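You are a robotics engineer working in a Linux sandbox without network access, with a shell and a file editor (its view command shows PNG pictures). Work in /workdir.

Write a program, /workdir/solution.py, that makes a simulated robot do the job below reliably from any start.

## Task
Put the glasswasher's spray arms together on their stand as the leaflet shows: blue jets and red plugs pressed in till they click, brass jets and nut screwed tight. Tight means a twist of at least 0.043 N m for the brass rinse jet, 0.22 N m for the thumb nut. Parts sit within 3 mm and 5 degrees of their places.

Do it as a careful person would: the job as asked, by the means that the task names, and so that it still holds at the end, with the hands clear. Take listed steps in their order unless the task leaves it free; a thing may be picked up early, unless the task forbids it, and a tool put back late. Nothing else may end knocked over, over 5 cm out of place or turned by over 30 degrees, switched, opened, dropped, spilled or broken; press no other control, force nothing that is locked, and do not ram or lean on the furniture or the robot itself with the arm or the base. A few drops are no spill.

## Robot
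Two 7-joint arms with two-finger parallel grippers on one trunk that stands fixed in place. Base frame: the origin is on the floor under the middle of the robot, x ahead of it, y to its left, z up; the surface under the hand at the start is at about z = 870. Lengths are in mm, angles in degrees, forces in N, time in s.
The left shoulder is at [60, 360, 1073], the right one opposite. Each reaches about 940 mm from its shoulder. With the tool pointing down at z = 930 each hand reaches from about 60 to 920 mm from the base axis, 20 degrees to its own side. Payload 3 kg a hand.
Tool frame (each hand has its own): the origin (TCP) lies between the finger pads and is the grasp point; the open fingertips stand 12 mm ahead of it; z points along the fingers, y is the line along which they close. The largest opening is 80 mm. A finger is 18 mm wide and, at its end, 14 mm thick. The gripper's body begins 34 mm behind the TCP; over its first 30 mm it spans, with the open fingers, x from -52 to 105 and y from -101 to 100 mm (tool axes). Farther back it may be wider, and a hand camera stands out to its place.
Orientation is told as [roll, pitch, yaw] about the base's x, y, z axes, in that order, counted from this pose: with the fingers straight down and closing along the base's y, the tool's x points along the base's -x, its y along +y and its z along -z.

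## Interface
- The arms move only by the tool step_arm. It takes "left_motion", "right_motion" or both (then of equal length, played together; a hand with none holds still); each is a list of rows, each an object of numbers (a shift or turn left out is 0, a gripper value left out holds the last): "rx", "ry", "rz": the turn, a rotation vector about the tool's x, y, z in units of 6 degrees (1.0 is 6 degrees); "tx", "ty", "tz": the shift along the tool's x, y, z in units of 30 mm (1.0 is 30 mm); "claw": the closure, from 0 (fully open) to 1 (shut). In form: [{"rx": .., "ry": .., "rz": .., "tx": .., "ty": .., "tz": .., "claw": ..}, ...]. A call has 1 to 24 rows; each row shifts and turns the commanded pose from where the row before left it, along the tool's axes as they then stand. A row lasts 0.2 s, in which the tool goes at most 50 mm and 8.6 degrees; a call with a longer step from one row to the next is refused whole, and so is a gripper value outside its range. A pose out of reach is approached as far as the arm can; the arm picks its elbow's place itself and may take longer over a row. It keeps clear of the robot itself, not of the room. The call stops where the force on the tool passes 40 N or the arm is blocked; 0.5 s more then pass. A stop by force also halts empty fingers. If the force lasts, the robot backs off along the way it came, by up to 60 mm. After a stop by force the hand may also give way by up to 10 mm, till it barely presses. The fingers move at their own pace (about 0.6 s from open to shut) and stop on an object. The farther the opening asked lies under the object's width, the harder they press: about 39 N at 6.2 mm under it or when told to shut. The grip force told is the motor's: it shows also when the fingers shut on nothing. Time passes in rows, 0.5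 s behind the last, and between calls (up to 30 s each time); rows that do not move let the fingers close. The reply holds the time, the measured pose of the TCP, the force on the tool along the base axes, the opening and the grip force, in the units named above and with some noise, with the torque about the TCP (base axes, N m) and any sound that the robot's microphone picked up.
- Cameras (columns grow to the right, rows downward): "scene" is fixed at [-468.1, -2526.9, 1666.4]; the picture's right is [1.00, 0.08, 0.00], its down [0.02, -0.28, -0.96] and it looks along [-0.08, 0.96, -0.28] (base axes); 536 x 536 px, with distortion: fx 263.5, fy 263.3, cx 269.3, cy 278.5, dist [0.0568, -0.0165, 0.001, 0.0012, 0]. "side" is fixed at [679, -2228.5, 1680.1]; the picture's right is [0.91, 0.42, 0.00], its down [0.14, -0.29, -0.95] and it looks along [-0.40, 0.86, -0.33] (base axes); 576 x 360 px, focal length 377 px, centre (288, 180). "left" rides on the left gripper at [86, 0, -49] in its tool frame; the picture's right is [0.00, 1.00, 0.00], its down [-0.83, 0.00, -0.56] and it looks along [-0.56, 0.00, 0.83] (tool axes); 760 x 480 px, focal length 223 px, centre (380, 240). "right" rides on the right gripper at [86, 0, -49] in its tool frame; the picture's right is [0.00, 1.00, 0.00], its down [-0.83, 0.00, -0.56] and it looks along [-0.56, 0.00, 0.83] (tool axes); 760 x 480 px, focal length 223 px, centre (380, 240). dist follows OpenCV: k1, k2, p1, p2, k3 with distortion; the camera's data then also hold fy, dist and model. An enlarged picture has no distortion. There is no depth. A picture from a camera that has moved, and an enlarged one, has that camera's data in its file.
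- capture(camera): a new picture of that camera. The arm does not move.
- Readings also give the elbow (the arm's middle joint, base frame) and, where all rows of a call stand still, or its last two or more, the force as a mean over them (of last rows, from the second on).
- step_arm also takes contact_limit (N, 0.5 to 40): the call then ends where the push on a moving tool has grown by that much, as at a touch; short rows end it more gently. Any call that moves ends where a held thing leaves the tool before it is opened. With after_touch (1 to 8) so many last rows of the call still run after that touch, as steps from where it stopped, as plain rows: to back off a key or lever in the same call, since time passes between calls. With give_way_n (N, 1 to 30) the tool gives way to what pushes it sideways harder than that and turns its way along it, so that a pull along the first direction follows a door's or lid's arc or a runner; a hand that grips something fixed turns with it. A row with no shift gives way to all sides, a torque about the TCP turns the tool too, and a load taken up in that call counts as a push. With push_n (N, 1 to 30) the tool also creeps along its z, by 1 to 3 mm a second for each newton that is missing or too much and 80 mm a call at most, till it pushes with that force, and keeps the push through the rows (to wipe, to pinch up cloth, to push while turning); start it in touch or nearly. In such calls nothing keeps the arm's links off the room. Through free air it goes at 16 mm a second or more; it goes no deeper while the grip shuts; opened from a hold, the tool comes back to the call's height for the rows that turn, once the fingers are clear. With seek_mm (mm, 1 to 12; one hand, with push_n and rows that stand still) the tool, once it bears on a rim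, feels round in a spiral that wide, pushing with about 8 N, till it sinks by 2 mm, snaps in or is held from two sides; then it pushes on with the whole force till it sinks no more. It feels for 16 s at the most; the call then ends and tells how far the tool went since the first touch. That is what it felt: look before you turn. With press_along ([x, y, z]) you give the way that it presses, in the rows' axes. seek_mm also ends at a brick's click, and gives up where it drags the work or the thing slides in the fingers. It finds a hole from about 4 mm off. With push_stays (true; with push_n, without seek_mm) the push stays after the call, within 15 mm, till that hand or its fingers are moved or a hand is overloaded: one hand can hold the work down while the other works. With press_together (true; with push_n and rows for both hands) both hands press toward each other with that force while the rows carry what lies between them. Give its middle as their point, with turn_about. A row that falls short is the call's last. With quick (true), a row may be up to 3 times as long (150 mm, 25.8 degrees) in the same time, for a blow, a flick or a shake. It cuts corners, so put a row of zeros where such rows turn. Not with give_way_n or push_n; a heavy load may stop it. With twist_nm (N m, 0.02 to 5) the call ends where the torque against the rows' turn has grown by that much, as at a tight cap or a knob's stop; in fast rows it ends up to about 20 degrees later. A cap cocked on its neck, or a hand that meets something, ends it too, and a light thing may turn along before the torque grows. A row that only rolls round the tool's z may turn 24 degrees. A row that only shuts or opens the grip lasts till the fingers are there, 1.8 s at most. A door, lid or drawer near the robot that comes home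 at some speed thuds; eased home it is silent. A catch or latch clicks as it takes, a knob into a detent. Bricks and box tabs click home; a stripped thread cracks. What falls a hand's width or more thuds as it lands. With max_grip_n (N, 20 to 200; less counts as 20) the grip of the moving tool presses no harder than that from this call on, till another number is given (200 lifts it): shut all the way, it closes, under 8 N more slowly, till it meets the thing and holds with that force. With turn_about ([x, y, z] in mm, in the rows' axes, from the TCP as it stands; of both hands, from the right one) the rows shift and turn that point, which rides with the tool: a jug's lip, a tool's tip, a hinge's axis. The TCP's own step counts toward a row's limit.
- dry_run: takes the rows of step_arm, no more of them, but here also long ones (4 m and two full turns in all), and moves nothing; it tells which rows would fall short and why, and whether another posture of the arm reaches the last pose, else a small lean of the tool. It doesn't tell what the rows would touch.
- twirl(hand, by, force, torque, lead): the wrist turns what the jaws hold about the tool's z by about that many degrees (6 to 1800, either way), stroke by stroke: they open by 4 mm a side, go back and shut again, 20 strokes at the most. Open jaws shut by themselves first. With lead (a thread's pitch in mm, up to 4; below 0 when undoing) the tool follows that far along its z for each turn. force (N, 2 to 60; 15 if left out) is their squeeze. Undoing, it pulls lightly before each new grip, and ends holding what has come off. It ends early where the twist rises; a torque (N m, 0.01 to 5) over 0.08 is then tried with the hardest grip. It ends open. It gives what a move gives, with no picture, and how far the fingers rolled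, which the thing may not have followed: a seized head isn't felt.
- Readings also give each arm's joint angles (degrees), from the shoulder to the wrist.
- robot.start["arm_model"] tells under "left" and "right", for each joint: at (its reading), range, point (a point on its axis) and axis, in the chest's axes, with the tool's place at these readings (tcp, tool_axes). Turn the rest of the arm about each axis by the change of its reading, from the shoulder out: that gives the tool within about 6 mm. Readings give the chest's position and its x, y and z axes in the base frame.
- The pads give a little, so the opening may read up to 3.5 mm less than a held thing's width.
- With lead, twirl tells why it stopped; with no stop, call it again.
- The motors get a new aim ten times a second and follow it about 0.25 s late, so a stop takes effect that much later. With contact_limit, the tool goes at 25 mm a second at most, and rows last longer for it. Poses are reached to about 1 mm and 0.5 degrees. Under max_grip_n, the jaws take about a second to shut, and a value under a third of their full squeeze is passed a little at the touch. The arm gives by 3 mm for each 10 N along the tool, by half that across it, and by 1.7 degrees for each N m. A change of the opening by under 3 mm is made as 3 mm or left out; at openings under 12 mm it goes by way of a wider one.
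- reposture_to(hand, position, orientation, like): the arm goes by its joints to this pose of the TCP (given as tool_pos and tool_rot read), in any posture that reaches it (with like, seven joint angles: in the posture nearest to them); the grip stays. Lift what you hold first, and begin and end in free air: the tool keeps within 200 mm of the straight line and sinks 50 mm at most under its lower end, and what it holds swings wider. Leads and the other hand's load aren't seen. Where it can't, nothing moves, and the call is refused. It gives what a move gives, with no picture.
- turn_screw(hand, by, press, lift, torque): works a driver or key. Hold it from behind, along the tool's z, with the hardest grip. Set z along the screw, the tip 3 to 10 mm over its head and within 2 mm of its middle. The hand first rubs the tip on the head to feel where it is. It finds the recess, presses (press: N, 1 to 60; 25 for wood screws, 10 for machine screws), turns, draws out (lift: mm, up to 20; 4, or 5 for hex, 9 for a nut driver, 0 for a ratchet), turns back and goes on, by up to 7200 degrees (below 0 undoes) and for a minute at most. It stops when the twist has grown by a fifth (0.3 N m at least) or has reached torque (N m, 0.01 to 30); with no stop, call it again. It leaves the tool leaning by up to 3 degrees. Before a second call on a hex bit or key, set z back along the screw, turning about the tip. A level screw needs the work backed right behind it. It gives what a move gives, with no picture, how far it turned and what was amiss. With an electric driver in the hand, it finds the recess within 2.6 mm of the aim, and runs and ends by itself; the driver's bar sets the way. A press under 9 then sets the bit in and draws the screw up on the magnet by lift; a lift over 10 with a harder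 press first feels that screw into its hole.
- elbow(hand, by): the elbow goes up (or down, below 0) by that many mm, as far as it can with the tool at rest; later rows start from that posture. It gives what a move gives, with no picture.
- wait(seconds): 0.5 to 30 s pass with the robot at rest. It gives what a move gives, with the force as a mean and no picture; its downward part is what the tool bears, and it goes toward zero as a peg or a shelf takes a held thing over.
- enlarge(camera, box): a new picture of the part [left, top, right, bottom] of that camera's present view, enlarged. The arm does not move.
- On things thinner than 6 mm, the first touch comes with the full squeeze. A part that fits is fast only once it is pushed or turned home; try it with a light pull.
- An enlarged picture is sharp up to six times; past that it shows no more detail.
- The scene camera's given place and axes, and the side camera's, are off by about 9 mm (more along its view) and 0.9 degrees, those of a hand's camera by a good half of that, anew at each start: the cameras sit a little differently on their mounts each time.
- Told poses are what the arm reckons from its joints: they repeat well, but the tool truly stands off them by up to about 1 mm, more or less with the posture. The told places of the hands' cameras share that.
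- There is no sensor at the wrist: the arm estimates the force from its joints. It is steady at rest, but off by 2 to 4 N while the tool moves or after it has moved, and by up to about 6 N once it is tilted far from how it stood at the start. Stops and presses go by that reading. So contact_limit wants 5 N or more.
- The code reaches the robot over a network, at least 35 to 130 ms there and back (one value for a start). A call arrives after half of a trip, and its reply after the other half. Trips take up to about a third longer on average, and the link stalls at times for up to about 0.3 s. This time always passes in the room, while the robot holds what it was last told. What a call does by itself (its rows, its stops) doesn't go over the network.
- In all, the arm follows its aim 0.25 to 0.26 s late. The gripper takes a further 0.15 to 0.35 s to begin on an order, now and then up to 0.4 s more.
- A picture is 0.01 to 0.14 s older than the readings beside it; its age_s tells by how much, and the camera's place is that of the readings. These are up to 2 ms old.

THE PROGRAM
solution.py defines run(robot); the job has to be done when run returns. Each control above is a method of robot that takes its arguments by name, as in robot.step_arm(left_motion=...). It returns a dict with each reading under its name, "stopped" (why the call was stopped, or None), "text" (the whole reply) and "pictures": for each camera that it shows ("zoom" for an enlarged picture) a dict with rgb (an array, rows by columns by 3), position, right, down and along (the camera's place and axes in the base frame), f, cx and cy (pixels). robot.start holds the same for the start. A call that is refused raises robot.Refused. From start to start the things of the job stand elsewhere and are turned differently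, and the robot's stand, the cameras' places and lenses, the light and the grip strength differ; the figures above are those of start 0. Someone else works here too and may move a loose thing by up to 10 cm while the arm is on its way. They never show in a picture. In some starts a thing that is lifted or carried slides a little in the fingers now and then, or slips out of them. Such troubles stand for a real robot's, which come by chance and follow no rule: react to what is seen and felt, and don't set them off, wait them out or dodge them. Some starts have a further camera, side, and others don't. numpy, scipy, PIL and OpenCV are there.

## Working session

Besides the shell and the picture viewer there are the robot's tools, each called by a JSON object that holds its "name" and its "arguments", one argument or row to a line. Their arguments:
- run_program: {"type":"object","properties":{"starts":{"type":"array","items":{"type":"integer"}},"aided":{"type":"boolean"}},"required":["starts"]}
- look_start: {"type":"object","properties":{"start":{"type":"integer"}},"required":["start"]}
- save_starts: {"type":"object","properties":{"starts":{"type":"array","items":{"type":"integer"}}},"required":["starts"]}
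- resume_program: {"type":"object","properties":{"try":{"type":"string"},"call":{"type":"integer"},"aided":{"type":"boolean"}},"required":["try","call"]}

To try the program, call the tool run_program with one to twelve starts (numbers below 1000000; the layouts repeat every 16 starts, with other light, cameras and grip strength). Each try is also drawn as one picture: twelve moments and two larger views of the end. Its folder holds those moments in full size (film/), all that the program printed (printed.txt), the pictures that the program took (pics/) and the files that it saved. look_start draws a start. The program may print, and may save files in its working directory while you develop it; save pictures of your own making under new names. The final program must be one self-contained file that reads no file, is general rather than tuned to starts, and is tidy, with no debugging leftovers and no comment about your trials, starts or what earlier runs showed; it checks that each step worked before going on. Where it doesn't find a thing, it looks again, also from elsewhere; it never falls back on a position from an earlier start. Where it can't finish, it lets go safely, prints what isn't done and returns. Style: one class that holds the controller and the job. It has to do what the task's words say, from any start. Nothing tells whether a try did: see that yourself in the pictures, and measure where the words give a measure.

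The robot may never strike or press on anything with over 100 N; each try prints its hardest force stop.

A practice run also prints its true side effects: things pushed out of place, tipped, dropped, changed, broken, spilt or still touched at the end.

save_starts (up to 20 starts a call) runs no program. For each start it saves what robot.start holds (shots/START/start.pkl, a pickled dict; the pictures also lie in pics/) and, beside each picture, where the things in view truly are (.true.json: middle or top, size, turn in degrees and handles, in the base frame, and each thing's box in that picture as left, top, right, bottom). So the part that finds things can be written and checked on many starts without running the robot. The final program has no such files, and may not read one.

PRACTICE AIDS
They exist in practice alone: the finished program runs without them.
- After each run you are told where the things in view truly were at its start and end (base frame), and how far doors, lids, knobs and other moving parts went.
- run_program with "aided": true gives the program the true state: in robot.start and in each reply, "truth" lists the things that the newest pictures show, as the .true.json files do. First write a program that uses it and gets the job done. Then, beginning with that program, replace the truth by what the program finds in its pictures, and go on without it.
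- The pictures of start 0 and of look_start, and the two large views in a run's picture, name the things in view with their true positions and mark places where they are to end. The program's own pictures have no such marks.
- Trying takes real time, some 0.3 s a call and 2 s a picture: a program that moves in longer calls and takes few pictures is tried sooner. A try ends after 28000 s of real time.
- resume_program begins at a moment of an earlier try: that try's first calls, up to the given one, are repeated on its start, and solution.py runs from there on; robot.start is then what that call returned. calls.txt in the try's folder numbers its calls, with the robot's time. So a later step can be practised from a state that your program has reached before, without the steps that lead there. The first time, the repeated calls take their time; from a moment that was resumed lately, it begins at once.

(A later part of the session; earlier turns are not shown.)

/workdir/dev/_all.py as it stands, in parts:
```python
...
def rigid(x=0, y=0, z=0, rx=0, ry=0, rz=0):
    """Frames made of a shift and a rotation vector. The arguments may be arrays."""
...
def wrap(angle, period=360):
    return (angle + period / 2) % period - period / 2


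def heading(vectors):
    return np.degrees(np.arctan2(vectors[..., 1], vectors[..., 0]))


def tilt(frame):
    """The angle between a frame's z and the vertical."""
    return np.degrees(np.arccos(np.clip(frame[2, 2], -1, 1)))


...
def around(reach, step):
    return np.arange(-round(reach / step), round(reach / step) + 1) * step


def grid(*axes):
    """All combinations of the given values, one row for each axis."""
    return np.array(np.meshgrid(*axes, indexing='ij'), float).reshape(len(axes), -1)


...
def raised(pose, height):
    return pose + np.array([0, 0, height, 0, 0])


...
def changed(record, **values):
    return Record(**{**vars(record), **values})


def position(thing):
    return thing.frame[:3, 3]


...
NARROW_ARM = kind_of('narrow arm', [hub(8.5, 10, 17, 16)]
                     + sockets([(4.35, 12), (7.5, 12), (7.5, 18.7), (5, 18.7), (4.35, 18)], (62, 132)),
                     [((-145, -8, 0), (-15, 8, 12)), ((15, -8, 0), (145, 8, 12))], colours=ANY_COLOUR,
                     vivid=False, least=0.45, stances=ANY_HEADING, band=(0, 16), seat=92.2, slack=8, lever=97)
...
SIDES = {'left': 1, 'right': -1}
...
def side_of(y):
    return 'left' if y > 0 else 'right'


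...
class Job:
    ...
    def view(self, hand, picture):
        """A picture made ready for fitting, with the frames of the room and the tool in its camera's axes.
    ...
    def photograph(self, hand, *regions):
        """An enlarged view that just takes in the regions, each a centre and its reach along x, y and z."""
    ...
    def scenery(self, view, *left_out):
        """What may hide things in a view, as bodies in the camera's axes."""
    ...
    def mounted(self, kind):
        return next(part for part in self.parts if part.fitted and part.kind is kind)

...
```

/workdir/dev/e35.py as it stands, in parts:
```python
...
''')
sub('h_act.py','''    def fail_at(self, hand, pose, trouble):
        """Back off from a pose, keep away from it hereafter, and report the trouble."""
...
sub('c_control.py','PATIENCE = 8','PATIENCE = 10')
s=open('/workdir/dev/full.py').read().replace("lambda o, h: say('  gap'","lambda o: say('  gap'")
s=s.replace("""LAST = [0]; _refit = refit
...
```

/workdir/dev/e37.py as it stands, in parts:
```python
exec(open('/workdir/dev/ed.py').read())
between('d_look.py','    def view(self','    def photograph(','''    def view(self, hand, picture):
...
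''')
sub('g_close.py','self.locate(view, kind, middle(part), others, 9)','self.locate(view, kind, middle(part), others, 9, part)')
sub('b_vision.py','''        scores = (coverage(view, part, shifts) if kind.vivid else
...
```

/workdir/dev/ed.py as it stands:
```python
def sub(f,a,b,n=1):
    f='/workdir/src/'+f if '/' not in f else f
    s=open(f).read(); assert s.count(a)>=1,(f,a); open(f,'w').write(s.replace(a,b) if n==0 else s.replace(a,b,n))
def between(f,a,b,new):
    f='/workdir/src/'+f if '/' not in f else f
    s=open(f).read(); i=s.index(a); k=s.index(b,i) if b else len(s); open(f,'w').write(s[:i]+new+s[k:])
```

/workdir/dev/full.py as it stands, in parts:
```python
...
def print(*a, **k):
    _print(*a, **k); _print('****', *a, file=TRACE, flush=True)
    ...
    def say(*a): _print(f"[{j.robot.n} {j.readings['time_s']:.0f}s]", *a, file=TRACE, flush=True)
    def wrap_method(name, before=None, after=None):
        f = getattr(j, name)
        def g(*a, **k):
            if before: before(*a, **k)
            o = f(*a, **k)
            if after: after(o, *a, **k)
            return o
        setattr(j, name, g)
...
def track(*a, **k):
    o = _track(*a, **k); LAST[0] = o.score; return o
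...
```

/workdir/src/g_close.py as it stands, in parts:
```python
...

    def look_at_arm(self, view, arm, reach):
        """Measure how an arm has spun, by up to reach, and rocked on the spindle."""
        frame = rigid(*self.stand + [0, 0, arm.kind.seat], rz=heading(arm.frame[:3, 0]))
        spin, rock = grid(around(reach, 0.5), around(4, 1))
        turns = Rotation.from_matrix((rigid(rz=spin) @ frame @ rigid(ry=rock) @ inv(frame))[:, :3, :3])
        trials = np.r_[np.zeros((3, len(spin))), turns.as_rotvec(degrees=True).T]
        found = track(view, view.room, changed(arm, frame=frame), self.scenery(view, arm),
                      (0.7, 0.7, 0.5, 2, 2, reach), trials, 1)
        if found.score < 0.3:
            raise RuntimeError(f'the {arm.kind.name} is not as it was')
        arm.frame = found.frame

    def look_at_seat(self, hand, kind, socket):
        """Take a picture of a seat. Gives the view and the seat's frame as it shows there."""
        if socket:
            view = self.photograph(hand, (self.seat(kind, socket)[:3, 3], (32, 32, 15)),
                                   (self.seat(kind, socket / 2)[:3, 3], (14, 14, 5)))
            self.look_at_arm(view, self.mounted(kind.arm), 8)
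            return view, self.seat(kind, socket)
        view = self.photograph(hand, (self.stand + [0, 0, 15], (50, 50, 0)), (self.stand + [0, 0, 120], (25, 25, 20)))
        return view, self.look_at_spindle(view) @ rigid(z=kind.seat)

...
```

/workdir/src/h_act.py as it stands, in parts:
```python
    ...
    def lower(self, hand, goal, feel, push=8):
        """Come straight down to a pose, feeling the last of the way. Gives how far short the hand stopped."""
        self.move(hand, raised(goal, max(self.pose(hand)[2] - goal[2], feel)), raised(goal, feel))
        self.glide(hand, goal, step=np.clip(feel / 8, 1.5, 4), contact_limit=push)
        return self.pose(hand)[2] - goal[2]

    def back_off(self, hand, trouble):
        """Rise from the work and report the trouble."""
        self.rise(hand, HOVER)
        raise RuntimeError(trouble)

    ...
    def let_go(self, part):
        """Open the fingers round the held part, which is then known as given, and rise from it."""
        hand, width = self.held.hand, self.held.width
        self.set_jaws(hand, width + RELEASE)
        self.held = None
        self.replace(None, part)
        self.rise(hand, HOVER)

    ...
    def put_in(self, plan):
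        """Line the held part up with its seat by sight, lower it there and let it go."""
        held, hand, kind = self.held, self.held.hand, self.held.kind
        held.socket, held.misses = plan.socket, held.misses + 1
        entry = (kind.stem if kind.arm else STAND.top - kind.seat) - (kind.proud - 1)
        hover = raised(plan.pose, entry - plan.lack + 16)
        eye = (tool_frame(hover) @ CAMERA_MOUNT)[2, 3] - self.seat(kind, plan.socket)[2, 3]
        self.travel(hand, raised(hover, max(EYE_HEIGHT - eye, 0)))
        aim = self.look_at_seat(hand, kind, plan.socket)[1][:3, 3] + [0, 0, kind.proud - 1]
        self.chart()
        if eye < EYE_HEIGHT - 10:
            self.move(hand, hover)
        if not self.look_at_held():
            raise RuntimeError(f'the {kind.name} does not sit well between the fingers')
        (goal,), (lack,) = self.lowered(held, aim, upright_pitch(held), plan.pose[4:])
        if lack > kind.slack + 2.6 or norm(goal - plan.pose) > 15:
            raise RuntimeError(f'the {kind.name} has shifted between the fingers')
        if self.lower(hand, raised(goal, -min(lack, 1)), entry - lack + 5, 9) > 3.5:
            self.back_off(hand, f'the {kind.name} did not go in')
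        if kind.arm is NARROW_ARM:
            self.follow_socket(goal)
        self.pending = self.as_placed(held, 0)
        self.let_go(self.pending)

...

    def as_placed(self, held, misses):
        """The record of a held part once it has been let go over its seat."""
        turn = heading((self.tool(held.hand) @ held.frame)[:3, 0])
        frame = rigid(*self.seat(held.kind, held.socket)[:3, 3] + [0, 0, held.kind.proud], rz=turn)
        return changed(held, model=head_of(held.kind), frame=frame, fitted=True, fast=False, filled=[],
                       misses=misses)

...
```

```bash
cd /workdir && cat src/e_survey.py src/f_plan.py
```

```text
    # ------------------------------------------------------------ finding the loose parts

    def on_bench(self, points):
        """Tell which points lie over the part of the bench that is free to work on."""
        return (abs(points - self.bench - [-45, -20, 40]) < [295, 460, 100]).all(-1)

    def likely_places(self, view, kind):
        """Points just over the board at which a view may show a part of this kind."""
        pixels = grid(np.arange(0, view.hsv.shape[1], 4), np.arange(0, view.hsv.shape[0], 4)).T
        points = back_project(view, pixels, self.bench[2] + max(np.mean(kind.band), 8))
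        inside = self.on_bench(points)
        if not inside.any():
            return []
        pixels, points = pixels[inside], points[inside]
        scale = scale_at(view, rigid(*np.median(points, 0)))
        if kind.vivid:
            mask = colour_mask(view, kind).astype(np.float32)
            inner, outer = (cv2.GaussianBlur(mask, (0, 0), size * kind.radius * scale) for size in (0.5, 1.2))
            scores = 2 * sample(inner - outer, pixels)
        else:
            frames = view.room @ rigid(*(points - [0, 0, np.mean(kind.band)]).T)
            scores = agreement(view, crown(kind, 40, slice(1)), frames, 1.5 * scale) - 0.15
        places = []
        while scores.max() > 0.3 and len(places) < kind.count + 4:
            places.append(points[scores.argmax()])
            scores[norm(points - places[-1], axis=1) < 1.4 * kind.radius] = 0
        return places

    def resting_places(self, view, kind, point):
        """Where a part that shows at this point may rest: on the furniture, or nearer by on a mounted arm."""
        rise = np.array([0, 0, max(np.mean(kind.band), 7 * kind.vivid)])
        places, pixel = [point + self.drop(view, point[None] - rise)], project(view, carry(view.room, point[None]))
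        for arm in ARMS if kind.vivid else ():
            place = back_project(view, pixel, self.stand[2] + arm.seat + arm.lathes[1].top + rise[2])[0]
            if arm in self.done and place[2] - height(self.map.near, place) < rise[2] + 9:
                places.append(place)
        return places

    def ground(self, points):
        """The heights of what may bear these points. The mounted arms count only for what is up there."""
        return height(self.map.tops if points[..., 2].mean() > self.bench[2] + 55 else self.map.ground, points)

    def drop(self, view, points):
        """The shortest shift along the line of sight that rests the points on what is under them."""
        steps = around(45, 0.25)
        shifts = steps[:, None] * unit(points.mean(0) - inv(view.room)[:3, 3])
        gaps = (points[:, 2] + shifts[:, 2:] - self.ground(points + shifts[:, None])).min(1)
        lands = (gaps[:-1] >= 0) & (gaps[1:] < 0)
        return shifts[np.argmin(abs(steps[:-1]) + 100 * (gaps[:-1] > 1) + 1000 * ~lands)] * lands.any()

    def plausibility(self, part):
        """How likely a part is to rest like this where it is."""
        ground = self.ground(middle(part) + (part.kind.radius + 4) * grid(*[(-1, 0, 1)] * 2, [0]).T)
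        if askew(part):
            return 0.85 if np.ptp(ground) > 3 else 0.65
        if part.kind.stem and tilt(part.frame) < 45:
            return 1.2 if ground[4] > self.bench[2] + 5 else 0.6
        return 0.8 if tilt(part.frame) > 135 else 1

    def locate(self, view, kind, point, others, reach, *hunches):
        """The stance and place in which a part of this kind, with its middle near the point, fits a view best."""
        def refined(guess):
            lean = 15 if askew(guess) else 0.05
            nudges = grid(around(2.5, 0.5), around(2.5, 0.5), [0], around(lean, 7), around(lean, 7), [0])
            part = refit(view, view.room, guess, others, (3, 3, 4, lean, lean, 15), nudges, 0.5)
            return changed(part, score=likeness(view, part, others) * self.plausibility(part))

        guesses = [guess for stances in kind.stances for guess in first_guesses(view, kind, stances, point, reach)]
        best = surest(map(refined, [*guesses, *hunches]))
        if 60 < tilt(best.frame) < 120:
            end_for_end = rigid(*centre_of(best), rz=180) @ rigid(*-centre_of(best)) @ best.frame
            best = surest([best, refined(changed(best, frame=end_for_end))])
        return self.settle(view, best)

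    def settle(self, view, part):
        """Shift a part along the line of sight till it hangs in a holder by its head, or else rests on something."""
        for shape in (head_of(part.kind), part.kind)[int(tilt(part.frame) > 5):]:
            points = carry(part.frame, thin(shape.surface, 1500))
            if not askew(part) and points[:, 2].min() < self.bench[2] + 55:
                points = np.array([[*middle(part)[:2], points[:, 2].min()]])
            frame = rigid(*self.drop(view, points)) @ part.frame
            if abs(frame[2, 3] - self.bench[2] - HOLDER_TOP) < 1.5:
                break
        return changed(part, model=shape, frame=frame)

    def spot_parts(self, view):
        """All that looks like a loose part in a view."""
        others = self.scenery(view, *self.loose()) + [body(self.leaflet.model, view.room @ self.leaflet.frame)]
        found = []
        for kind in LEAFLET_ORDER:
            for point in self.likely_places(view, kind) if self.to_find(kind) else []:
                part = surest(self.locate(view, kind, place, others, 0.65 * kind.radius if kind.vivid else 3)
                              for place in self.resting_places(view, kind, point)
                              if in_sight(view, carry(view.room, place[None]), others)[0])
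                if part and self.on_bench(middle(part)):
                    doubts = sum(norm(middle(part) - place) < 10 for place in self.phantoms)
                    found.append(changed(part, score=part.score * 0.7 ** doubts))
        return found

    def loose(self, kind=None):
        return [part for part in self.parts if not part.fitted and (kind is None or part.kind is kind)]

    def mounted(self, kind):
        return next(part for part in self.parts if part.fitted and part.kind is kind)

    def to_find(self, kind):
        """How many parts of this kind should lie loose on the bench."""
        return kind.count - self.done.count(kind) - sum(bool(part) and part.kind is kind
                                                        for part in (self.held, self.pending))

    def replace(self, old, *new):
        self.parts = [part for part in self.parts if part is not old] + list(new)
        self.chart()

    def keep_best(self, found):
        """Of the finds, keep the best ones that there are parts for and that do not overlap."""
        def clash(a, b):
            return any(norm((middle(b) + b.frame[:3, 0] * solid.at[0] - middle(a)) * [1, 1, 0.5])
                       < 0.75 * (a.kind.radius + solid.radius) for solid in b.model.lathes)

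        self.parts = [part for part in self.parts if part.fitted]
        for part in sorted(found, key=lambda part: -part.score / part.kind.least - (part.kind in ARMS)):
            if (part.score > part.kind.least and len(self.loose(part.kind)) < self.to_find(part.kind)
                    and not any(clash(part, other) or clash(other, part) for other in self.parts)):
                self.parts.append(part)
        self.chart()

    def scan(self, hand):
        """Take stock of the bench under a hand. What was known of it ranks under what it shows now."""
        under = rigid(*self.camera(hand)[:2, 3], self.bench[2] + 8, rz=self.pose(hand)[4])
        found = []
        for centre in carry(under, grid((30, 240), (-120, 120), [0]).T):
            view = self.photograph(hand, (centre, (125, 125, 0)))
            others = self.scenery(view, *self.loose())
            for part in self.loose():
                if in_sight(view, carry(view.room, middle(part)[None]), others)[0]:
                    part.score = min(part.score, 1.2 * part.kind.least)
            found += self.spot_parts(view)
        self.keep_best(self.loose() + found)

    def survey(self, kinds, hands=tuple(SIDES)):
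        """Scan the bench, from one viewpoint after another, till all parts of these kinds are found."""
        for x, y, yaw in VIEWPOINTS:
            for hand in hands:
                goal = np.r_[self.bench + [x, y * SIDES[hand], 262], 0, yaw * SIDES[hand]]
                if self.arm_room(hand, goal) > 0:
                    self.travel(hand, goal)
                    self.scan(hand)
                if all(len(self.loose(kind)) == self.to_find(kind) for kind in kinds):
                    return
        self.phantoms.clear()

    # ------------------------------------------------------------ planning grips and where to let go

    def grips(self, part, hands):
        """The ways to take hold of a part. The square ones hold it by its round face."""
        axis, solid = part.frame[:3, 2], part.kind.lathes[0]
        ahead = heading(axis if abs(axis[2]) < 0.995 else part.frame[:3, 0])
        yaw, pitch, along, gap = grid(ahead + np.arange(0, 360, 10), span(-25, 55, 5), around(10.5, 1.5), (5, 2.2))
        skew = np.arcsin(np.minimum(abs(rigid(rz=yaw)[:, :3, 1] @ axis), 1))
        square = skew < np.radians(11)
        keep = np.isin(along, (-3, 0, 3)) | square & (abs(axis[2]) < 0.8)
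        yaw, pitch, along, gap, skew, square = (values[keep] for values in (yaw, pitch, along, gap, skew, square))
        r, z = abs(solid.profile - [0, (solid.top + solid.bottom) / 2]).T
        opening = 2 * (np.outer(np.cos(skew), r) + np.outer(np.sin(skew), z)).max(1) + 2 * gap
        width = np.where(skew > np.pi / 4, solid.top - solid.bottom, 2 * solid.radius)
        poses = np.c_[centre_of(part) + along[:, None] * rigid(rz=yaw)[:, :3, 0], pitch, yaw]

        self.chart(part)
        poses[:, 2] += np.maximum(self.shortfall(poses, width, opening), -10)
        lifts = np.array([0, 1, 2.5, 5, 8, 12])
        hold = np.array([purchase(part, raised(poses, lift)) for lift in lifts])
        margin = headroom(self.map.near, carry(tool_frame(poses), spread_jaws(FINGERS, opening))) + lifts[:, None]
        costs = np.where(hold > 0.38, 12 * (1 - hold) ** 2, np.inf) + 0.5 * np.clip(2.5 - margin, 0, 4)
        poses[:, 2] += lifts[costs.argmin(0)]
        cost = (costs.min(0) + np.interp(np.degrees(skew), (0, 10, 45, 90), (0, 3.5, 9, 2.5)) + 1.5 * (gap < 5)
                + 0.1 * abs(along) + np.where(self.in_view(poses, middle(part), HOVER), 0, np.inf))
        index, found = np.flatnonzero(cost < np.inf), []
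        for hand in hands if len(index) else ():
            found += [Record(part=part, hand=hand, pose=pose, width=width[i], opening=opening[i], square=square[i],
                             cost=cost[i] + drawback)
                      for i, pose, drawback in zip(index, *self.rate(hand, poses[index], HOVER)) if drawback < np.inf]
        return found

    def seat(self, kind, socket):
        """The frame of a part that is home, on the spindle or in the socket that far along its arm."""
        return (self.mounted(kind.arm).frame if socket else rigid(*self.stand)) @ rigid(socket, 0, kind.seat)

    def free_sockets(self, kind):
        """The sockets that may be filled next, or else 0 for the spindle.

        The wide arm is filled from the hub outward. The narrow one would tip unless it is kept in balance.
        """
        if kind.arm not in self.done:
            return [0]
        filled, sides = self.mounted(kind.arm).filled, (1, -1)
        if kind.arm is NARROW_ARM:
            inner, outer = kind.radii
            rows = [np.multiply((inner, -outer, outer, -inner), side) for side in (np.sign(filled[:1]) if filled else sides)]
        else:
            rows = [np.multiply(kind.radii, side) for side in sides]
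        return [socket for row in rows for socket in row[~np.isin(row, filled)][:1]]

    def lowered(self, held, points, pitch, yaws):
        """The poses that put a held part's origin on the points, raised where the hand needs it, and by how much."""
        poses = np.c_[np.broadcast_to(points, (len(yaws), 3)), np.full(len(yaws), pitch), yaws]
        poses[:, :3] -= rotate(tool_frame(poses), position(held)[None])[:, 0]
        lack = np.maximum(self.shortfall(poses, held.width, held.width + RELEASE), 0)
        poses[:, 2] += lack
        return poses, lack

    def placing(self, held, leeway=0):
        """The best way to set a held part upright on its seat, or None."""
        kind, pitch, slack, found = held.kind, upright_pitch(held), held.kind.slack + leeway, []
        stance = tool_frame([0, 0, 0, pitch, 0])
        overhang = carry(stance, position(held)[None])[0, 2] - carry(stance, FINGERS[:, :3])[:, 2].min()
        if abs(pitch) > 60 or not held.square or overhang > kind.proud + slack:
            return None
        turns = np.arange(0, 360, 10)
        yaws = turns + WORK_HEADING - heading((stance @ held.frame)[:3, 0])
        for socket in self.free_sockets(kind):
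            poses, lack = self.lowered(held, self.seat(kind, socket)[:3, 3] + [0, 0, kind.proud - 1], pitch, yaws)
            poses, cost = self.rate(held.hand, poses, HOVER)
            cost += np.where(lack < slack + 1, 3 * lack / (slack + 1), np.inf) + 0.25 * max(-40 - pitch, 0)
            if kind.arm:
                cost += 0.02 * abs(socket) + 0.3 * np.maximum(12 - self.hand_room(poses, held.width), 0)
            elif kind in ARMS:
                cost += 0.4 * abs(wrap(turns, 180))
            found.append(Record(pose=poses[cost.argmin()], lack=lack[cost.argmin()], socket=socket, cost=cost.min()))
        return cheapest(found)

    def staging(self, held):
        """The best way to put a held part down on the free table, ready for a better grip, or None."""
        upright, by_ends = upright_pitch(held), abs(held.frame[1, 2]) > 0.7
        lying = int(by_ends or held.kind.stem > 0 or not -28 < upright < 58)
        level = 0 if by_ends else wrap(upright + 72, 180) + 18 if lying else upright
        pitch = np.clip(level, -20, 55) if lying else level
        table, surface = self.bench[2] + TABLE_TOP, thin(held.kind.surface, 200)
        stance, settled = (tool_frame([0, 0, 0, angle, 0]) @ held.frame for angle in (pitch, level))
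        x, y, yaws = grid((-165, -220, -275), around(280, 70), np.arange(0, 360, 15))
        points = np.c_[self.bench[0] + x, self.bench[1] + y, np.full(len(x), table - rotate(stance, surface)[:, 2].min())]
        needed = np.vstack([rotate(stance, surface), circles([(25, 0), (50, 0)], 20)[:, :3]])
        free = height(self.map.wide, points[:, None] + rotate(rigid(rz=yaws), needed)).max(1) < table + 1
        poses, lack = self.lowered(held, points, pitch, yaws)
        poses, cost = self.rate(held.hand, poses, HOVER)
        cost += np.where(free & (lack < 12), np.maximum(lack - 3, 0), np.inf) + 0.2 * abs(pitch - level) - 0.01 * x
        regrips = np.c_[points[:, :2], np.full((len(x), 2), (table + 16, 45 * lying)),
                        yaws + heading(settled[:3, 2 * lying])]
        takers = {side_of(self.seat(held.kind, socket)[1, 3] - self.stand[1] * bool(socket))
                  for socket in self.free_sockets(held.kind)}
        cost += np.min([self.rate(hand, regrips, HOVER)[1] for hand in takers], 0)
        cost += 10 * (self.hand_room(regrips, held.width) < 0)
        best = cost.argmin()
        frame = rigid(rz=yaws[best]) @ settled
        frame[:3, 3] = *points[best, :2], table - rotate(frame, surface)[:, 2].min()
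        return cheapest([Record(pose=poses[best], frame=frame, cost=cost[best])])

    def choose_grip(self, parts, onwards, hands=tuple(SIDES), near=None):
        """The best grip on one of the parts, counting in what is to follow it: a placing or a staging."""
        grips = [grip for part in parts for grip in self.grips(part, hands)]
        if near is not None:
            grips = [changed(grip, cost=grip.cost + 0.15 * norm((grip.pose - near)[3:])) for grip in grips]
        self.chart()
        best = None
        for onward in onwards:
            known = {}
            for grip in sorted(grips, key=lambda grip: grip.cost):
                cost = grip.cost + (DETOUR * (1 + grip.part.stagings) if onward == self.staging else 0)
                if best and cost + 3 > best.cost or onward == self.placing and not grip.square:
                    continue
                held = gripped(grip)
                key = grip.hand, *np.rint(np.r_[position(held) / 1.5, 8 * held.frame[:3, 2 * (held.kind not in ARMS)]])
                if key not in known:
                    known[key] = onward(held)
                if known[key]:
                    best = cheapest([best, changed(grip, cost=cost + known[key].cost, onwards=onwards)])
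        return best

    def station(self, part):
        """The best hand, and its pose with the fingers straight down, for work on a part in its place."""
        poses = np.array([[*position(part) + [0, 0, PAD_TIP + part.kind.band[1]], 0, yaw] for yaw in range(0, 360, 10)])
        lack = np.maximum(-self.hand_room(raised(poses, -10), 2 * part.kind.radius), 0)
        plans = []
        for hand in SIDES:
            wound, cost = self.rate(hand, poses, HOVER)
            cost += 0.5 * lack + 8 * ~self.in_view(wound, middle(part), HOVER) + 3 * (hand != part.hand)
            plans.append(Record(hand=hand, pose=wound[cost.argmin()], cost=cost.min()))
        return cheapest(plans)

    def swing(self, kind, turn):
        """The best hand and arc for turning a mounted arm, with the fingers astride its bar, or None."""
        if kind not in self.done:
            return None
        arm, plans, parts = self.mounted(kind), [], self.parts
        self.replace(arm)
        level, width = kind.seat + kind.blocks[0, 1, 2] + 2.5, 2 * kind.blocks[0, 1, 1]
        for angle in {turn, turn - 180 * np.sign(turn) * (abs(turn) > 60)}:
            turns = np.linspace(0, angle, int(abs(angle) / 4) + 2)
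            for end, flip in grid((0, 180), (0, 180)).T:
                ways = rigid(rz=heading(arm.frame[:3, 0]) + end + turns)[:, :3, 0]
                poses = np.c_[self.stand + [0, 0, level] + kind.lever * ways, 0 * turns, heading(ways) + flip]
                for hand in SIDES if self.shortfall(poses, width, width + 10).max() < 0 else ():
                    wound, cost = self.rate(hand, poses, 0)
                    plans.append(Record(arm=arm, hand=hand, arc=wound, width=width, cost=cost.max() + 0.02 * abs(angle)
                                        + np.where(np.ptp(wound[:, 4]) > 180, np.inf, 0)))
        self.parts = parts
        self.chart()
        return cheapest(plans)

    def hindrance(self, part, turn):
        """What the best grip on a loose part will cost when its time comes, with the arms about at this heading."""
        earlier, parts = LEAFLET_ORDER[:LEAFLET_ORDER.index(part.kind)], self.parts
        self.parts = [other for other in parts if other.kind not in earlier] + [
            Record(model=kind, frame=rigid(*self.stand + [0, 0, kind.seat + 14], rz=turn + drift), fitted=True)
            for kind in ARMS if kind in earlier for drift in (-4, 4)]
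        cost = min((grip.cost for grip in self.grips(part, SIDES)), default=np.inf)
        self.parts = parts
        self.chart()
        return cost

    def in_the_way(self):
        """The small parts that are hard to grip with the arms on the stand, at their heading for the work."""
        return [part for part in self.loose() if part.kind not in (RING, *ARMS)
                and middle(part)[0] > self.stand[0] - 120 and self.hindrance(part, WORK_HEADING) > 10]
```

```bash
cd /workdir && cat dev/full.py dev/mk2.sh dev/mkres.py dev/rp.py dev/tr.sh dev/ed.py; ls dev; ls; ls runs 2>/dev/null | tail -30
```

```text
T0 = time.time()
_print = print
TRACE = None
RESUME = None
TWEAK = ''
def print(*a, **k):
    _print(*a, **k); _print('****', *a, file=TRACE, flush=True)
def watch(j):
    def rel(p): return np.r_[np.array(p[:3]) - j.stand, p[3:]].round(1).tolist()
    def say(*a): _print(f"[{j.robot.n} {j.readings['time_s']:.0f}s]", *a, file=TRACE, flush=True)
    def wrap_method(name, before=None, after=None):
        f = getattr(j, name)
        def g(*a, **k):
            if before: before(*a, **k)
            o = f(*a, **k)
            if after: after(o, *a, **k)
            return o
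        setattr(j, name, g)
    D = lambda p: f'{p.kind.name} {rel(middle(p))} t{tilt(p.frame):.0f} h{heading(p.frame[:3, 2 * (p.kind not in ARMS)]):.0f} s{p.score:.2f}'
    wrap_method('pick', lambda g: say('PICK', D(g.part), g.hand, rel(g.pose), f'o{g.opening:.0f} c{g.cost:.0f}'), lambda o, g: say('  got', rel(j.pose(g.hand)), f'w{j.held.width:.1f}', j.held.square))
    wrap_method('look_at_loose', None, lambda o, *a: say('  seen', D(o)))
    H = lambda: f'{position(j.held).round(1).tolist()} p{upright_pitch(j.held):.1f} y{np.degrees(j.held.frame[1, 2]):.1f}'
    def held_before(): j._h = H()
    wrap_method('look_at_held', held_before, lambda o: say('  held', j._h, '->', H(), f's{LAST[0]:.2f}'))
    wrap_method('put_in', lambda p: say('IN', p.socket, rel(p.pose), f'lack{p.lack:.1f}'))
    wrap_method('put_down', lambda: say('DOWN'))
    wrap_method('look_at_seat', None, lambda o, h, k, s: say('  seat', rel(o[1][:3, 3]), f't{tilt(o[1]):.1f} h{heading(o[1][:3, 0]):.1f} s{LAST[0]:.2f}'))
    wrap_method('lower', None, lambda o, h, g, *a: say('  lower', f'{o:.1f}', np.round(j.pose(h) - g, 1)[:2].tolist(), j.readings[h + '_force'], 'STOP' if j.readings['stopped'] else ''))
    wrap_method('measure_gap', None, lambda o: say('  gap', f'{o:.2f} t{tilt(j.pending.frame):.1f} s{LAST[0]:.2f}'))
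    wrap_method('press', None, lambda o, *a: say('  press', a[0], o))
    wrap_method('screw', None, lambda o, *a: say('  screw', a[0], o))
    wrap_method('turn_arm', lambda p: say('TURN', p.arm.kind.name, p.hand, rel(p.arc[0]), '->', rel(p.arc[-1])))
    wrap_method('uncover', lambda k: say('UNCOVER', k.name, [D(p) for p in j.loose(k)]))
    wrap_method('in_the_way', None, lambda o: say('in the way', [D(p) for p in o]))
    wrap_method('inspect', None, lambda o: say('  inspect', (j.stand - j.bench).round(1), [f'{heading(j.mounted(k).frame[:3, 0]):.1f}/{tilt(j.mounted(k).frame):.1f}' for k in ARMS if k in j.done], f's{LAST[0]:.2f}'))
    wrap_method('survey', None, lambda o, *a: say('SURVEY', j.stand.round(1), 'missing', [k.name for k in LEAFLET_ORDER if len(j.loose(k)) < j.to_find(k)]))
    wrap_method('follow_socket', lambda g: say('  follow'))
    wrap_method('unwind', lambda h: say('  unwind', h))
    def cmd(o, name, **k):
        if name == 'twirl': say('  twirl', o.get('fingers rolled'), o.get('strokes'), o['stopped'], o.get('heard', ''))
        elif o.get('heard') and 'snap' not in str(o['heard']) or o.get('stopped') and 'contact_limit' not in k: say('  !!', name, o.get('heard'), o.get('stopped'))
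    wrap_method('command', None, cmd)
    def snap(*a):
        pickle.dump((j.robot.n, {k: v for k, v in vars(j).items() if k in STATE}), SNAPS); SNAPS.flush()
    wrap_method('advance', snap)
STATE = 'yaws offsets mounts whites bench stand leaflet calibrated finished parts held pending done dead_ends phantoms'.split()
LAST = [0]; _refit = refit; _track = track
def track(*a, **k):
    o = _track(*a, **k); LAST[0] = o.score; return o
def refit(*a, **k):
    o = _refit(*a, **k); LAST[0] = o.score; return o
class _P(pickle.Pickler):
    def persistent_id(s, o):
        return next((k.name for k in LEAFLET_ORDER if k is o), None) if isinstance(o, Record) else None
def run(robot):
    global SNAPS, TRACE
    TRACE = open('trace.txt', 'w')
    SNAPS = open('snaps.pkl', 'wb')
    import io
    def dump(o, f):
        if f is SNAPS: _P(f).dump(o)
        else: _dump(o, f)
    _dump = pickle.dump; pickle.dump = dump
    rec = Recorder(robot)
    if RESUME:
        import base64, zlib
        class U(pickle.Unpickler):
            def persistent_load(s, name): return next(k for k in LEAFLET_ORDER if k.name == name)
        start, readings, state = U(io.BytesIO(zlib.decompress(base64.b64decode(RESUME)))).load()
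        for p in start['pictures'].values(): p['rgb'] = np.full((480, 760, 3), 100, np.uint8)
        rec.start = start; j = Job(rec); vars(j).update(state); j.readings.update(readings); j.readings.update(robot.start)
        for p in j.parts:
            if not hasattr(p, 'fast'): p.fast = False
            if p.fitted and p.kind in ARMS:
                p.model = p.kind
                for s in p.filled: p.model = with_insert(p.model, next(k for k in LEAFLET_ORDER if k.arm is p.kind and abs(s) in k.radii), s)
        j.chart(); exec(TWEAK)
    else: j = Job(rec)
    watch(j)
    try: j.run()
    except Exception: traceback.print_exc(file=__import__('sys').stdout)
    print('time', j.readings['time_s'], 'real', round(time.time() - T0), 'calls', j.robot.n)
cd /workdir; cat src/[a-z]_*.py dev/rec.py dev/$1.py > solution.py; python -m py_compile solution.py && wc -l solution.py
exec(open('/workdir/dev/rp.py').read())
import io,base64,zlib,os
d,n=sys.argv[1],int(sys.argv[2]); j=load(d,n); print('resume at call',j.robot.n,rundir(d))
st={k:v for k,v in vars(j).items() if k in 'yaws offsets mounts whites bench stand leaflet calibrated finished parts held pending done dead_ends phantoms'.split()}
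for p in [*j.parts,j.held]:
    if p is None: continue
    if not hasattr(p,'socket'): p.socket=None
    if p.fitted and p.kind in ARMS: p.model=p.kind
start=dict(j.robot.start); start['pictures']={c:{k:v for k,v in p.items() if k!='rgb'} for c,p in start['pictures'].items()}
class P(pickle.Pickler):
    def persistent_id(s,o): return next((k.name for k in LEAFLET_ORDER if k is o),None) if isinstance(o,Record) else None
b=io.BytesIO(); P(b).dump((start,{k:v for k,v in j.readings.items() if k!='pictures'},st))
os.system('sh /workdir/dev/mk2.sh full')
open('/workdir/solution.py','a').write('\nRESUME = %r\nTWEAK = %r\n'%(base64.b64encode(zlib.compress(b.getvalue())).decode(), sys.argv[3] if len(sys.argv)>3 else ''))
exec(open('/workdir/dev/lib.py').read())
class _U(pickle.Unpickler):
    def persistent_load(s, name): return next(k for k in LEAFLET_ORDER if k.name == name)
def snaps(d):
    out=[]
    with open(d+'/snaps.pkl','rb') as f:
        while True:
            try: out.append(_U(f).load())
            except EOFError: return out
def rundir(r):
    return r if '/' in r else glob.glob('/workdir/runs/'+r)[0]
def old_state(j,rp):
    k=Job(rp); rows={'left':[], 'right':[]}
    for nm,a,r in rp.log[1:]:
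        if nm=='refused': continue
        k.readings.update({x:v for x,v in r.items() if x!='pictures'})
        if nm=='enlarge': T=k.tool(a['camera']); rows[a['camera']].append((T, np.array(r['pictures']['zoom']['position'])-(T@CAMERA_MOUNT)[:3,3]))
    for h in rows:
        x=np.linalg.lstsq(np.vstack([np.c_[np.eye(3),T[:3,:3]] for T,e in rows[h]]),np.concatenate([e for T,e in rows[h]]),rcond=None)[0]
        j.offsets[h]=x[:3]; j.mounts[h]=rigid(*x[3:])@CAMERA_MOUNT@j.mounts[h]
def load(d,n,last=True):
    """Job at the latest snapshot at or before call n."""
    d=rundir(d); rp=Replay(d)
    if 'left' not in rp.start.get('pictures',{}):
        first=decode(pickle.load(open(sorted(glob.glob('/workdir/runs/*_'+d.split('_')[-1]+'/log.pkl'))[0],'rb'))[2]); rp.start={**first,**rp.start,'pictures':first['pictures']}
    j=Job(rp)
    c=[s for s in snaps(d) if s[0]<=n]
    m=c[-1][0]; st=c[-1][1] if last else [s for s in c if s[0]==m][0][1]
    vars(j).update(st); rp.n=m
    if 'offsets' not in st: old_state(j,rp)
    for nm,a,r in rp.log[1:m+1]:
        if nm!='refused': j.readings.update({k:v for k,v in r.items() if k!='pictures'})
    if j.stand is not None: j.chart()
    return j
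def at(j,n):
    """Readings as they were after call n."""
    for nm,a,r in j.robot.log[1:n+1]:
        if nm!='refused': j.readings.update({k:v for k,v in r.items() if k!='pictures'})
    j.robot.n=n
def view_at(j,n):
    at(j,n); nm,a,r=j.robot.log[n]; assert nm=='enlarge',nm
    return j.view(a['camera'],decode(r)['pictures']['zoom'])
def draw(view,axes,part,others,im=None,col=(0,255,255),r=10):
    seen=sighting(view,part.model,lambda v: axes@part.frame,others); return overlay(seen,0,im,col,r)
SHOTS=[]
_refit0=refit
def spy():
    global refit
    def refit(view,axes,part,others,*a,**k):
        o=_refit0(view,axes,part,others,*a,**k)
        im=draw(view,axes,part,others,None,(0,0,255),8); im=draw(view,axes,o,others,im)
        im=np.ascontiguousarray(im[::-1,::-1]); cv2.putText(im,f'{o.score:.2f}',(5,25),0,0.8,(255,255,255),2); SHOTS.append(im[::-1,::-1])
        return o
def rel(j,p): return np.r_[np.array(p[:3])-j.stand,p[3:]].round(1).tolist()
def D(j,p): return f'{p.kind.name} {rel(j,middle(p))} t{tilt(p.frame):.0f} h{heading(p.frame[:3, 2 * (p.kind not in ARMS)]):.0f} s{getattr(p,"score",0):.2f}'
def step(j):
    try: j.advance()
    except RuntimeError as e: print('setback',e)
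    except EndOfLog as e: print('eol',e)
# usage: tr.sh run [before] [after]   context round setbacks
grep -B${2:-7} -A${3:-1} '\*\*\*\* Setback' /workdir/runs/$1/trace.txt | cut -c1-160
def sub(f,a,b,n=1):
    f='/workdir/src/'+f if '/' not in f else f
    s=open(f).read(); assert s.count(a)>=1,(f,a); open(f,'w').write(s.replace(a,b) if n==0 else s.replace(a,b,n))
def between(f,a,b,new):
    f='/workdir/src/'+f if '/' not in f else f
    s=open(f).read(); i=s.index(a); k=s.index(b,i) if b else len(s); open(f,'w').write(s[:i]+new+s[k:])
_all.py
base.py
cache.py
d1.py
data.py
e1.py
e2.py
e3.py
e30.py
e31.py
e32.py
e33.py
e34.py
e35.py
e36.py
e37.py
e4.py
e5.py
e6.py
e7.py
ed.py
exp1.py
exp2.py
fit0.py
full.py
helds.py
lib.py
mk.sh
mk2.sh
mkexp.py
mkres.py
mont.py
rec.py
rp.py
sim.py
t1.py
t10.py
t11.py
t12.py
t13.py
t14.py
t15.py
t16.py
t17.py
t18.py
t19.py
t19b.py
t2.py
t20.py
t21.py
t22.py
t23.py
t3.py
t4.py
t5.py
t6.py
t7.py
t8.py
t9.py
tr.sh
truth.py
u1.py
u10.py
u11.py
u12.py
u13.py
u14.py
u15.py
u16.py
u17.py
u18.py
u2.py
u20.py
u21.py
u22.py
u23.py
u24.py
u25.py
u26.py
u27.py
u28.py
u3.py
u4.py
u5.py
u6.py
u7.py
u8.py
u9.py
vis0.py
__pycache__
dev
my
pics
runs
shots
solution.py
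src
start0
019_start5
019_start6
019_start7
019_start8
019_start9
020_start0
020_start1
020_start2
020_start3
021_start4
021_start5
021_start6
021_start7
022_start10
022_start11
022_start8
022_start9
023_start16
023_start17
023_start18
023_start19
023_start28
023_start29
023_start30
023_start31
024_start18
025_start18
026_start18
027_start18
028_start18
```

```bash
cd /workdir && cat > /tmp/e.py <<'EOF'
exec(open('/workdir/dev/ed.py').read())
between('g_close.py', '    def look_at_arm(self', '    def look_at_seat(', '''    def fit_arm(self, view, arm, reach):
        """A mounted arm as a view shows it: spun by up to reach, and rocked on the spindle."""
        frame = rigid(*self.stand + [0, 0, arm.kind.seat], rz=heading(arm.frame[:3, 0]))
        spin, rock = grid(around(reach, 0.5), around(4, 1))
        turns = Rotation.from_matrix((rigid(rz=spin) @ frame @ rigid(ry=rock) @ inv(frame))[:, :3, :3])
        trials = np.r_[np.zeros((3, len(spin))), turns.as_rotvec(degrees=True).T]
        return track(view, view.room, changed(arm, frame=frame), self.scenery(view, arm),
                     (0.7, 0.7, 0.5, 2, 2, reach), trials, 1)

    def look_at_arm(self, view, arm, reach):
        found = self.fit_arm(view, arm, reach)
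        if found.score < 0.3:
            raise RuntimeError(f'the {arm.kind.name} is not as it was')
        arm.frame = found.frame

    def glance_at_arm(self):
        """The arm for the held jet, as the idle hand's camera shows it."""
        arm, idle = self.mounted(self.held.kind.arm), side_of(-SIDES[self.held.hand])
        return self.fit_arm(self.photograph(idle, (position(arm) + [0, 0, 12], (150, 150, 15))), arm, 60)

    def socket_slipped(self, before):
        """Tell whether the touch of the held jet has spun its arm away, since an earlier glance."""
        after = self.glance_at_arm()
        spin = wrap(heading(after.frame[:3, 0]) - heading(before.frame[:3, 0]))
        return min(before.score, after.score) > 0.3 and abs(np.radians(spin) * self.held.socket) > 3

''')
between('h_act.py', "        if self.lower(hand, raised(goal, -min(lack, 1))", "    def as_placed(", '''        glance = self.glance_at_arm() if kind.arm is NARROW_ARM else None
        if self.lower(hand, raised(goal, -min(lack, 1)), entry - lack + 5, 9) > 3.5:
            self.back_off(hand, f'the {kind.name} did not go in')
        if glance and self.socket_slipped(glance):
            self.back_off(hand, f'the {kind.arm.name} spun away under the {kind.name}')
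        self.pending = self.as_placed(held, 0)
        self.let_go(self.pending)

''')
sub('/workdir/dev/full.py', "    wrap_method('follow_socket', lambda g: say('  follow'))\n", "    wrap_method('glance_at_arm', None, lambda o: say('  glance', f'h{heading(o.frame[:3, 0]):.2f} t{tilt(o.frame):.1f} s{o.score:.2f}'))\n")
EOF
python /tmp/e.py && sh dev/mk2.sh full; grep -h 'Setback' runs/02[1-3]*/trace.txt | sort | uniq -c | sort -rn; grep -h '!!' runs/02[1-3]*/trace.txt | cut -d']' -f2 | cut -c1-110 | sort | uniq -c | sort -rn | head -20
```

```text
1879 solution.py
     15 **** Setback: the blue jet is not where it was.
     14 **** Setback: the brass jet does not show in its place.
     10 **** Setback: no free path for the right hand.
      6 **** Setback: the fingers missed the blue jet.
      5 **** Setback: no blue jet was to be seen.
      3 **** Setback: the blue jet does not show in its place.
      2 **** Setback: the blue jet has shifted between the fingers.
      2 **** Setback: no brass jet was to be reached.
      1 **** Setback: the wide arm is not where it was.
      1 **** Setback: the thumb nut lies otherwise than it seemed.
      1 **** Setback: the thumb nut is not where it was.
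      1 **** Setback: the thumb nut does not show in its place.
      1 **** Setback: the right hand did not get through: stopped in row 11 (right hand): the held thing left the tool; the commanded pose is now the measured one.
      1 **** Setback: the red plug is not home.
      1 **** Setback: the red plug has shifted between the fingers.
      1 **** Setback: the left hand did not get through: stopped in row 4 (left hand): the held thing left the tool; the commanded pose is now the measured one.
      1 **** Setback: the fingers met something beside the brass jet.
      1 **** Setback: the fingers met something beside the blue jet.
      1 **** Setback: the brass jet lies otherwise than it seemed.
      1 **** Setback: the brass jet is not home.
      1 **** Setback: the brass jet has shifted between the fingers.
      1 **** Setback: no thumb nut was to be reached.
      1    !! step_arm thud stopped in row 11 (right hand): the held thing left the tool; the commanded pose is now th
      1    !! step_arm thud None
      1    !! step_arm None stopped in row 4 (left hand): the held thing left the tool; the commanded pose is now the 
```

```bash
cd /workdir && cat src/[a-z]_*.py > /tmp/all.py && awk 'length>120{print FILENAME":"FNR": "length}' src/*.py; cat > dev/lint.py <<'EOF'
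import ast,sys,collections,builtins
src=open('/tmp/all.py').read(); t=ast.parse(src)
names=collections.Counter(); attrs=collections.Counter()
for n in ast.walk(t):
    if isinstance(n,ast.Name) and isinstance(n.ctx,ast.Load): names[n.id]+=1
    if isinstance(n,ast.Attribute) and isinstance(n.ctx,ast.Load): attrs[n.attr]+=1
glob=set()
for n in t.body:
    if isinstance(n,(ast.FunctionDef,ast.ClassDef)): ds=[n.name]
    elif isinstance(n,ast.Assign): ds=[x.id for tg in n.targets for x in ast.walk(tg) if isinstance(x,ast.Name)]
    elif isinstance(n,(ast.Import,ast.ImportFrom)): ds=[a.asname or a.name for a in n.names]
    else: ds=[]
    glob|=set(ds)
    for d in ds:
        if not names[d]: print('unused global',d)
    if isinstance(n,ast.ClassDef):
        meths={m.name for m in n.body if isinstance(m,ast.FunctionDef)}
        for m in meths:
            if not attrs[m]: print('unused method',m)
        stored={a.attr for a in ast.walk(n) if isinstance(a,ast.Attribute) and isinstance(a.ctx,ast.Store)}
        for a in ast.walk(n):
            if isinstance(a,ast.Attribute) and isinstance(a.value,ast.Name) and a.value.id=='self' and a.attr not in meths|stored: print('undefined self.',a.attr,a.lineno)
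def funcs(b):
    for n in b:
        if isinstance(n,ast.FunctionDef): yield n
        if isinstance(n,ast.ClassDef): yield from funcs(n.body)
for f in funcs(t.body):
    st={x.id for x in ast.walk(f) if isinstance(x,ast.Name) and isinstance(x.ctx,ast.Store)}|{a.arg for a in ast.walk(f) if isinstance(a,ast.arg)}|{x.name for x in ast.walk(f) if isinstance(x,(ast.FunctionDef,ast.ExceptHandler)) and x is not f}
    ld={x.id for x in ast.walk(f) if isinstance(x,ast.Name) and isinstance(x.ctx,ast.Load)}
    for s in st-ld-{'_','self',None}: print('unused local',f.name,s)
    for s in ld-st-glob-set(dir(builtins)): print('UNDEFINED',f.name,s)
    for s in st&glob: print('shadows',f.name,s)
kw=collections.Counter(k.arg for n in ast.walk(t) if isinstance(n,ast.Call) and getattr(n.func,'id','') in('Record','changed','kind_of','model') for k in n.keywords)
for k in kw:
    if k and not attrs[k]: print('unused field',k)
EOF
python dev/lint.py; grep -l 'brass jet is not home' runs/02[1-3]*/trace.txt | while read f; do echo $f; grep -B14 -A14 'brass jet is not home' $f | cut -c1-170; done
```

```text
src/b_vision.py:176: 122
src/b_vision.py:252: 128
src/f_plan.py:48: 125
src/f_plan.py:90: 122
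src/h_act.py:266: 122
unused method __init__
unused global run
shadows raised height
shadows hub height
runs/023_start17/trace.txt
[561 1115s]   got [-153.5, -275.3, 32.5, 45.3, 24.6] w14.9 True
[561 1115s] IN -132 [-3.0, -138.1, 126.4, -44.8, 50.0] lack0.0
[564 1119s]   seat [1.7, -132.1, 111.0] t0.1 h91.0 s0.58
[566 1121s]   held [3.0, 0.0, 14.1] p-44.8 y-0.0 -> [3.2, 0.0, 14.1] p-44.7 y-0.1 s0.63
[568 1124s]   lower 0.1 [-0.4, -0.2] [-0.3, -1.7, -0.4] 
[574 1132s]   seat [1.7, -132.5, 111.2] t0.2 h90.9 s0.70
[574 1132s]   gap 3.48 t0.6 s0.82
[576 1136s]   lower -0.4 [0.1, -0.6] [-1.5, 1.0, -0.2] 
[577 1196s]   twirl 960.0 6 None 
[578 1221s]   twirl 126.0 3 the twist at the wrist rose to the torque asked for 
[579 1233s]   twirl 2.0 2 the twist at the wrist rose to the torque asked for 
[579 1233s]   screw right True
[583 1237s]   seat [-1.4, -132.3, 110.0] t0.6 h89.0 s0.54
[583 1237s]   gap 2.21 t1.6 s0.74
**** Setback: the brass jet is not home.
[586 1240s]   inspect [0. 0. 0.] ['91.7/0.9', '90.8/0.3'] s0.64
[590 1246s]   seat [0.7, -130.8, 119.8] t3.8 h90.3 s0.87
**** Setback: the brass jet does not show in its place.
[593 1250s]   inspect [0. 0. 0.] ['91.6/1.0', '90.7/0.3'] s0.66
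[597 1255s]   seat [0.2, -132.3, 111.1] t0.6 h90.4 s0.67
[597 1255s]   gap 0.07 t0.4 s0.82
[599 1258s]   lower 1.0 [0.3, 0.1] [-0.6, -0.7, -0.5] 
[600 1279s]   twirl 2.0 2 the twist at the wrist rose to the torque asked for 
[601 1291s]   twirl 2.0 2 the twist at the wrist rose to the torque asked for 
[601 1291s]   screw right True
[606 1299s]   seat [-0.0, -131.8, 111.2] t0.4 h90.2 s0.73
[606 1299s]   gap -0.15 t0.7 s0.80
[606 1299s] PICK brass jet [82.4, -140.0, 7.6] t90 h-173 s0.84 right [83.4, -139.9, 15.5, 0.0, 27.5] o28 c19
[610 1307s]   seen brass jet [81.8, -140.5, 7.5] t90 h-171 s0.89
```

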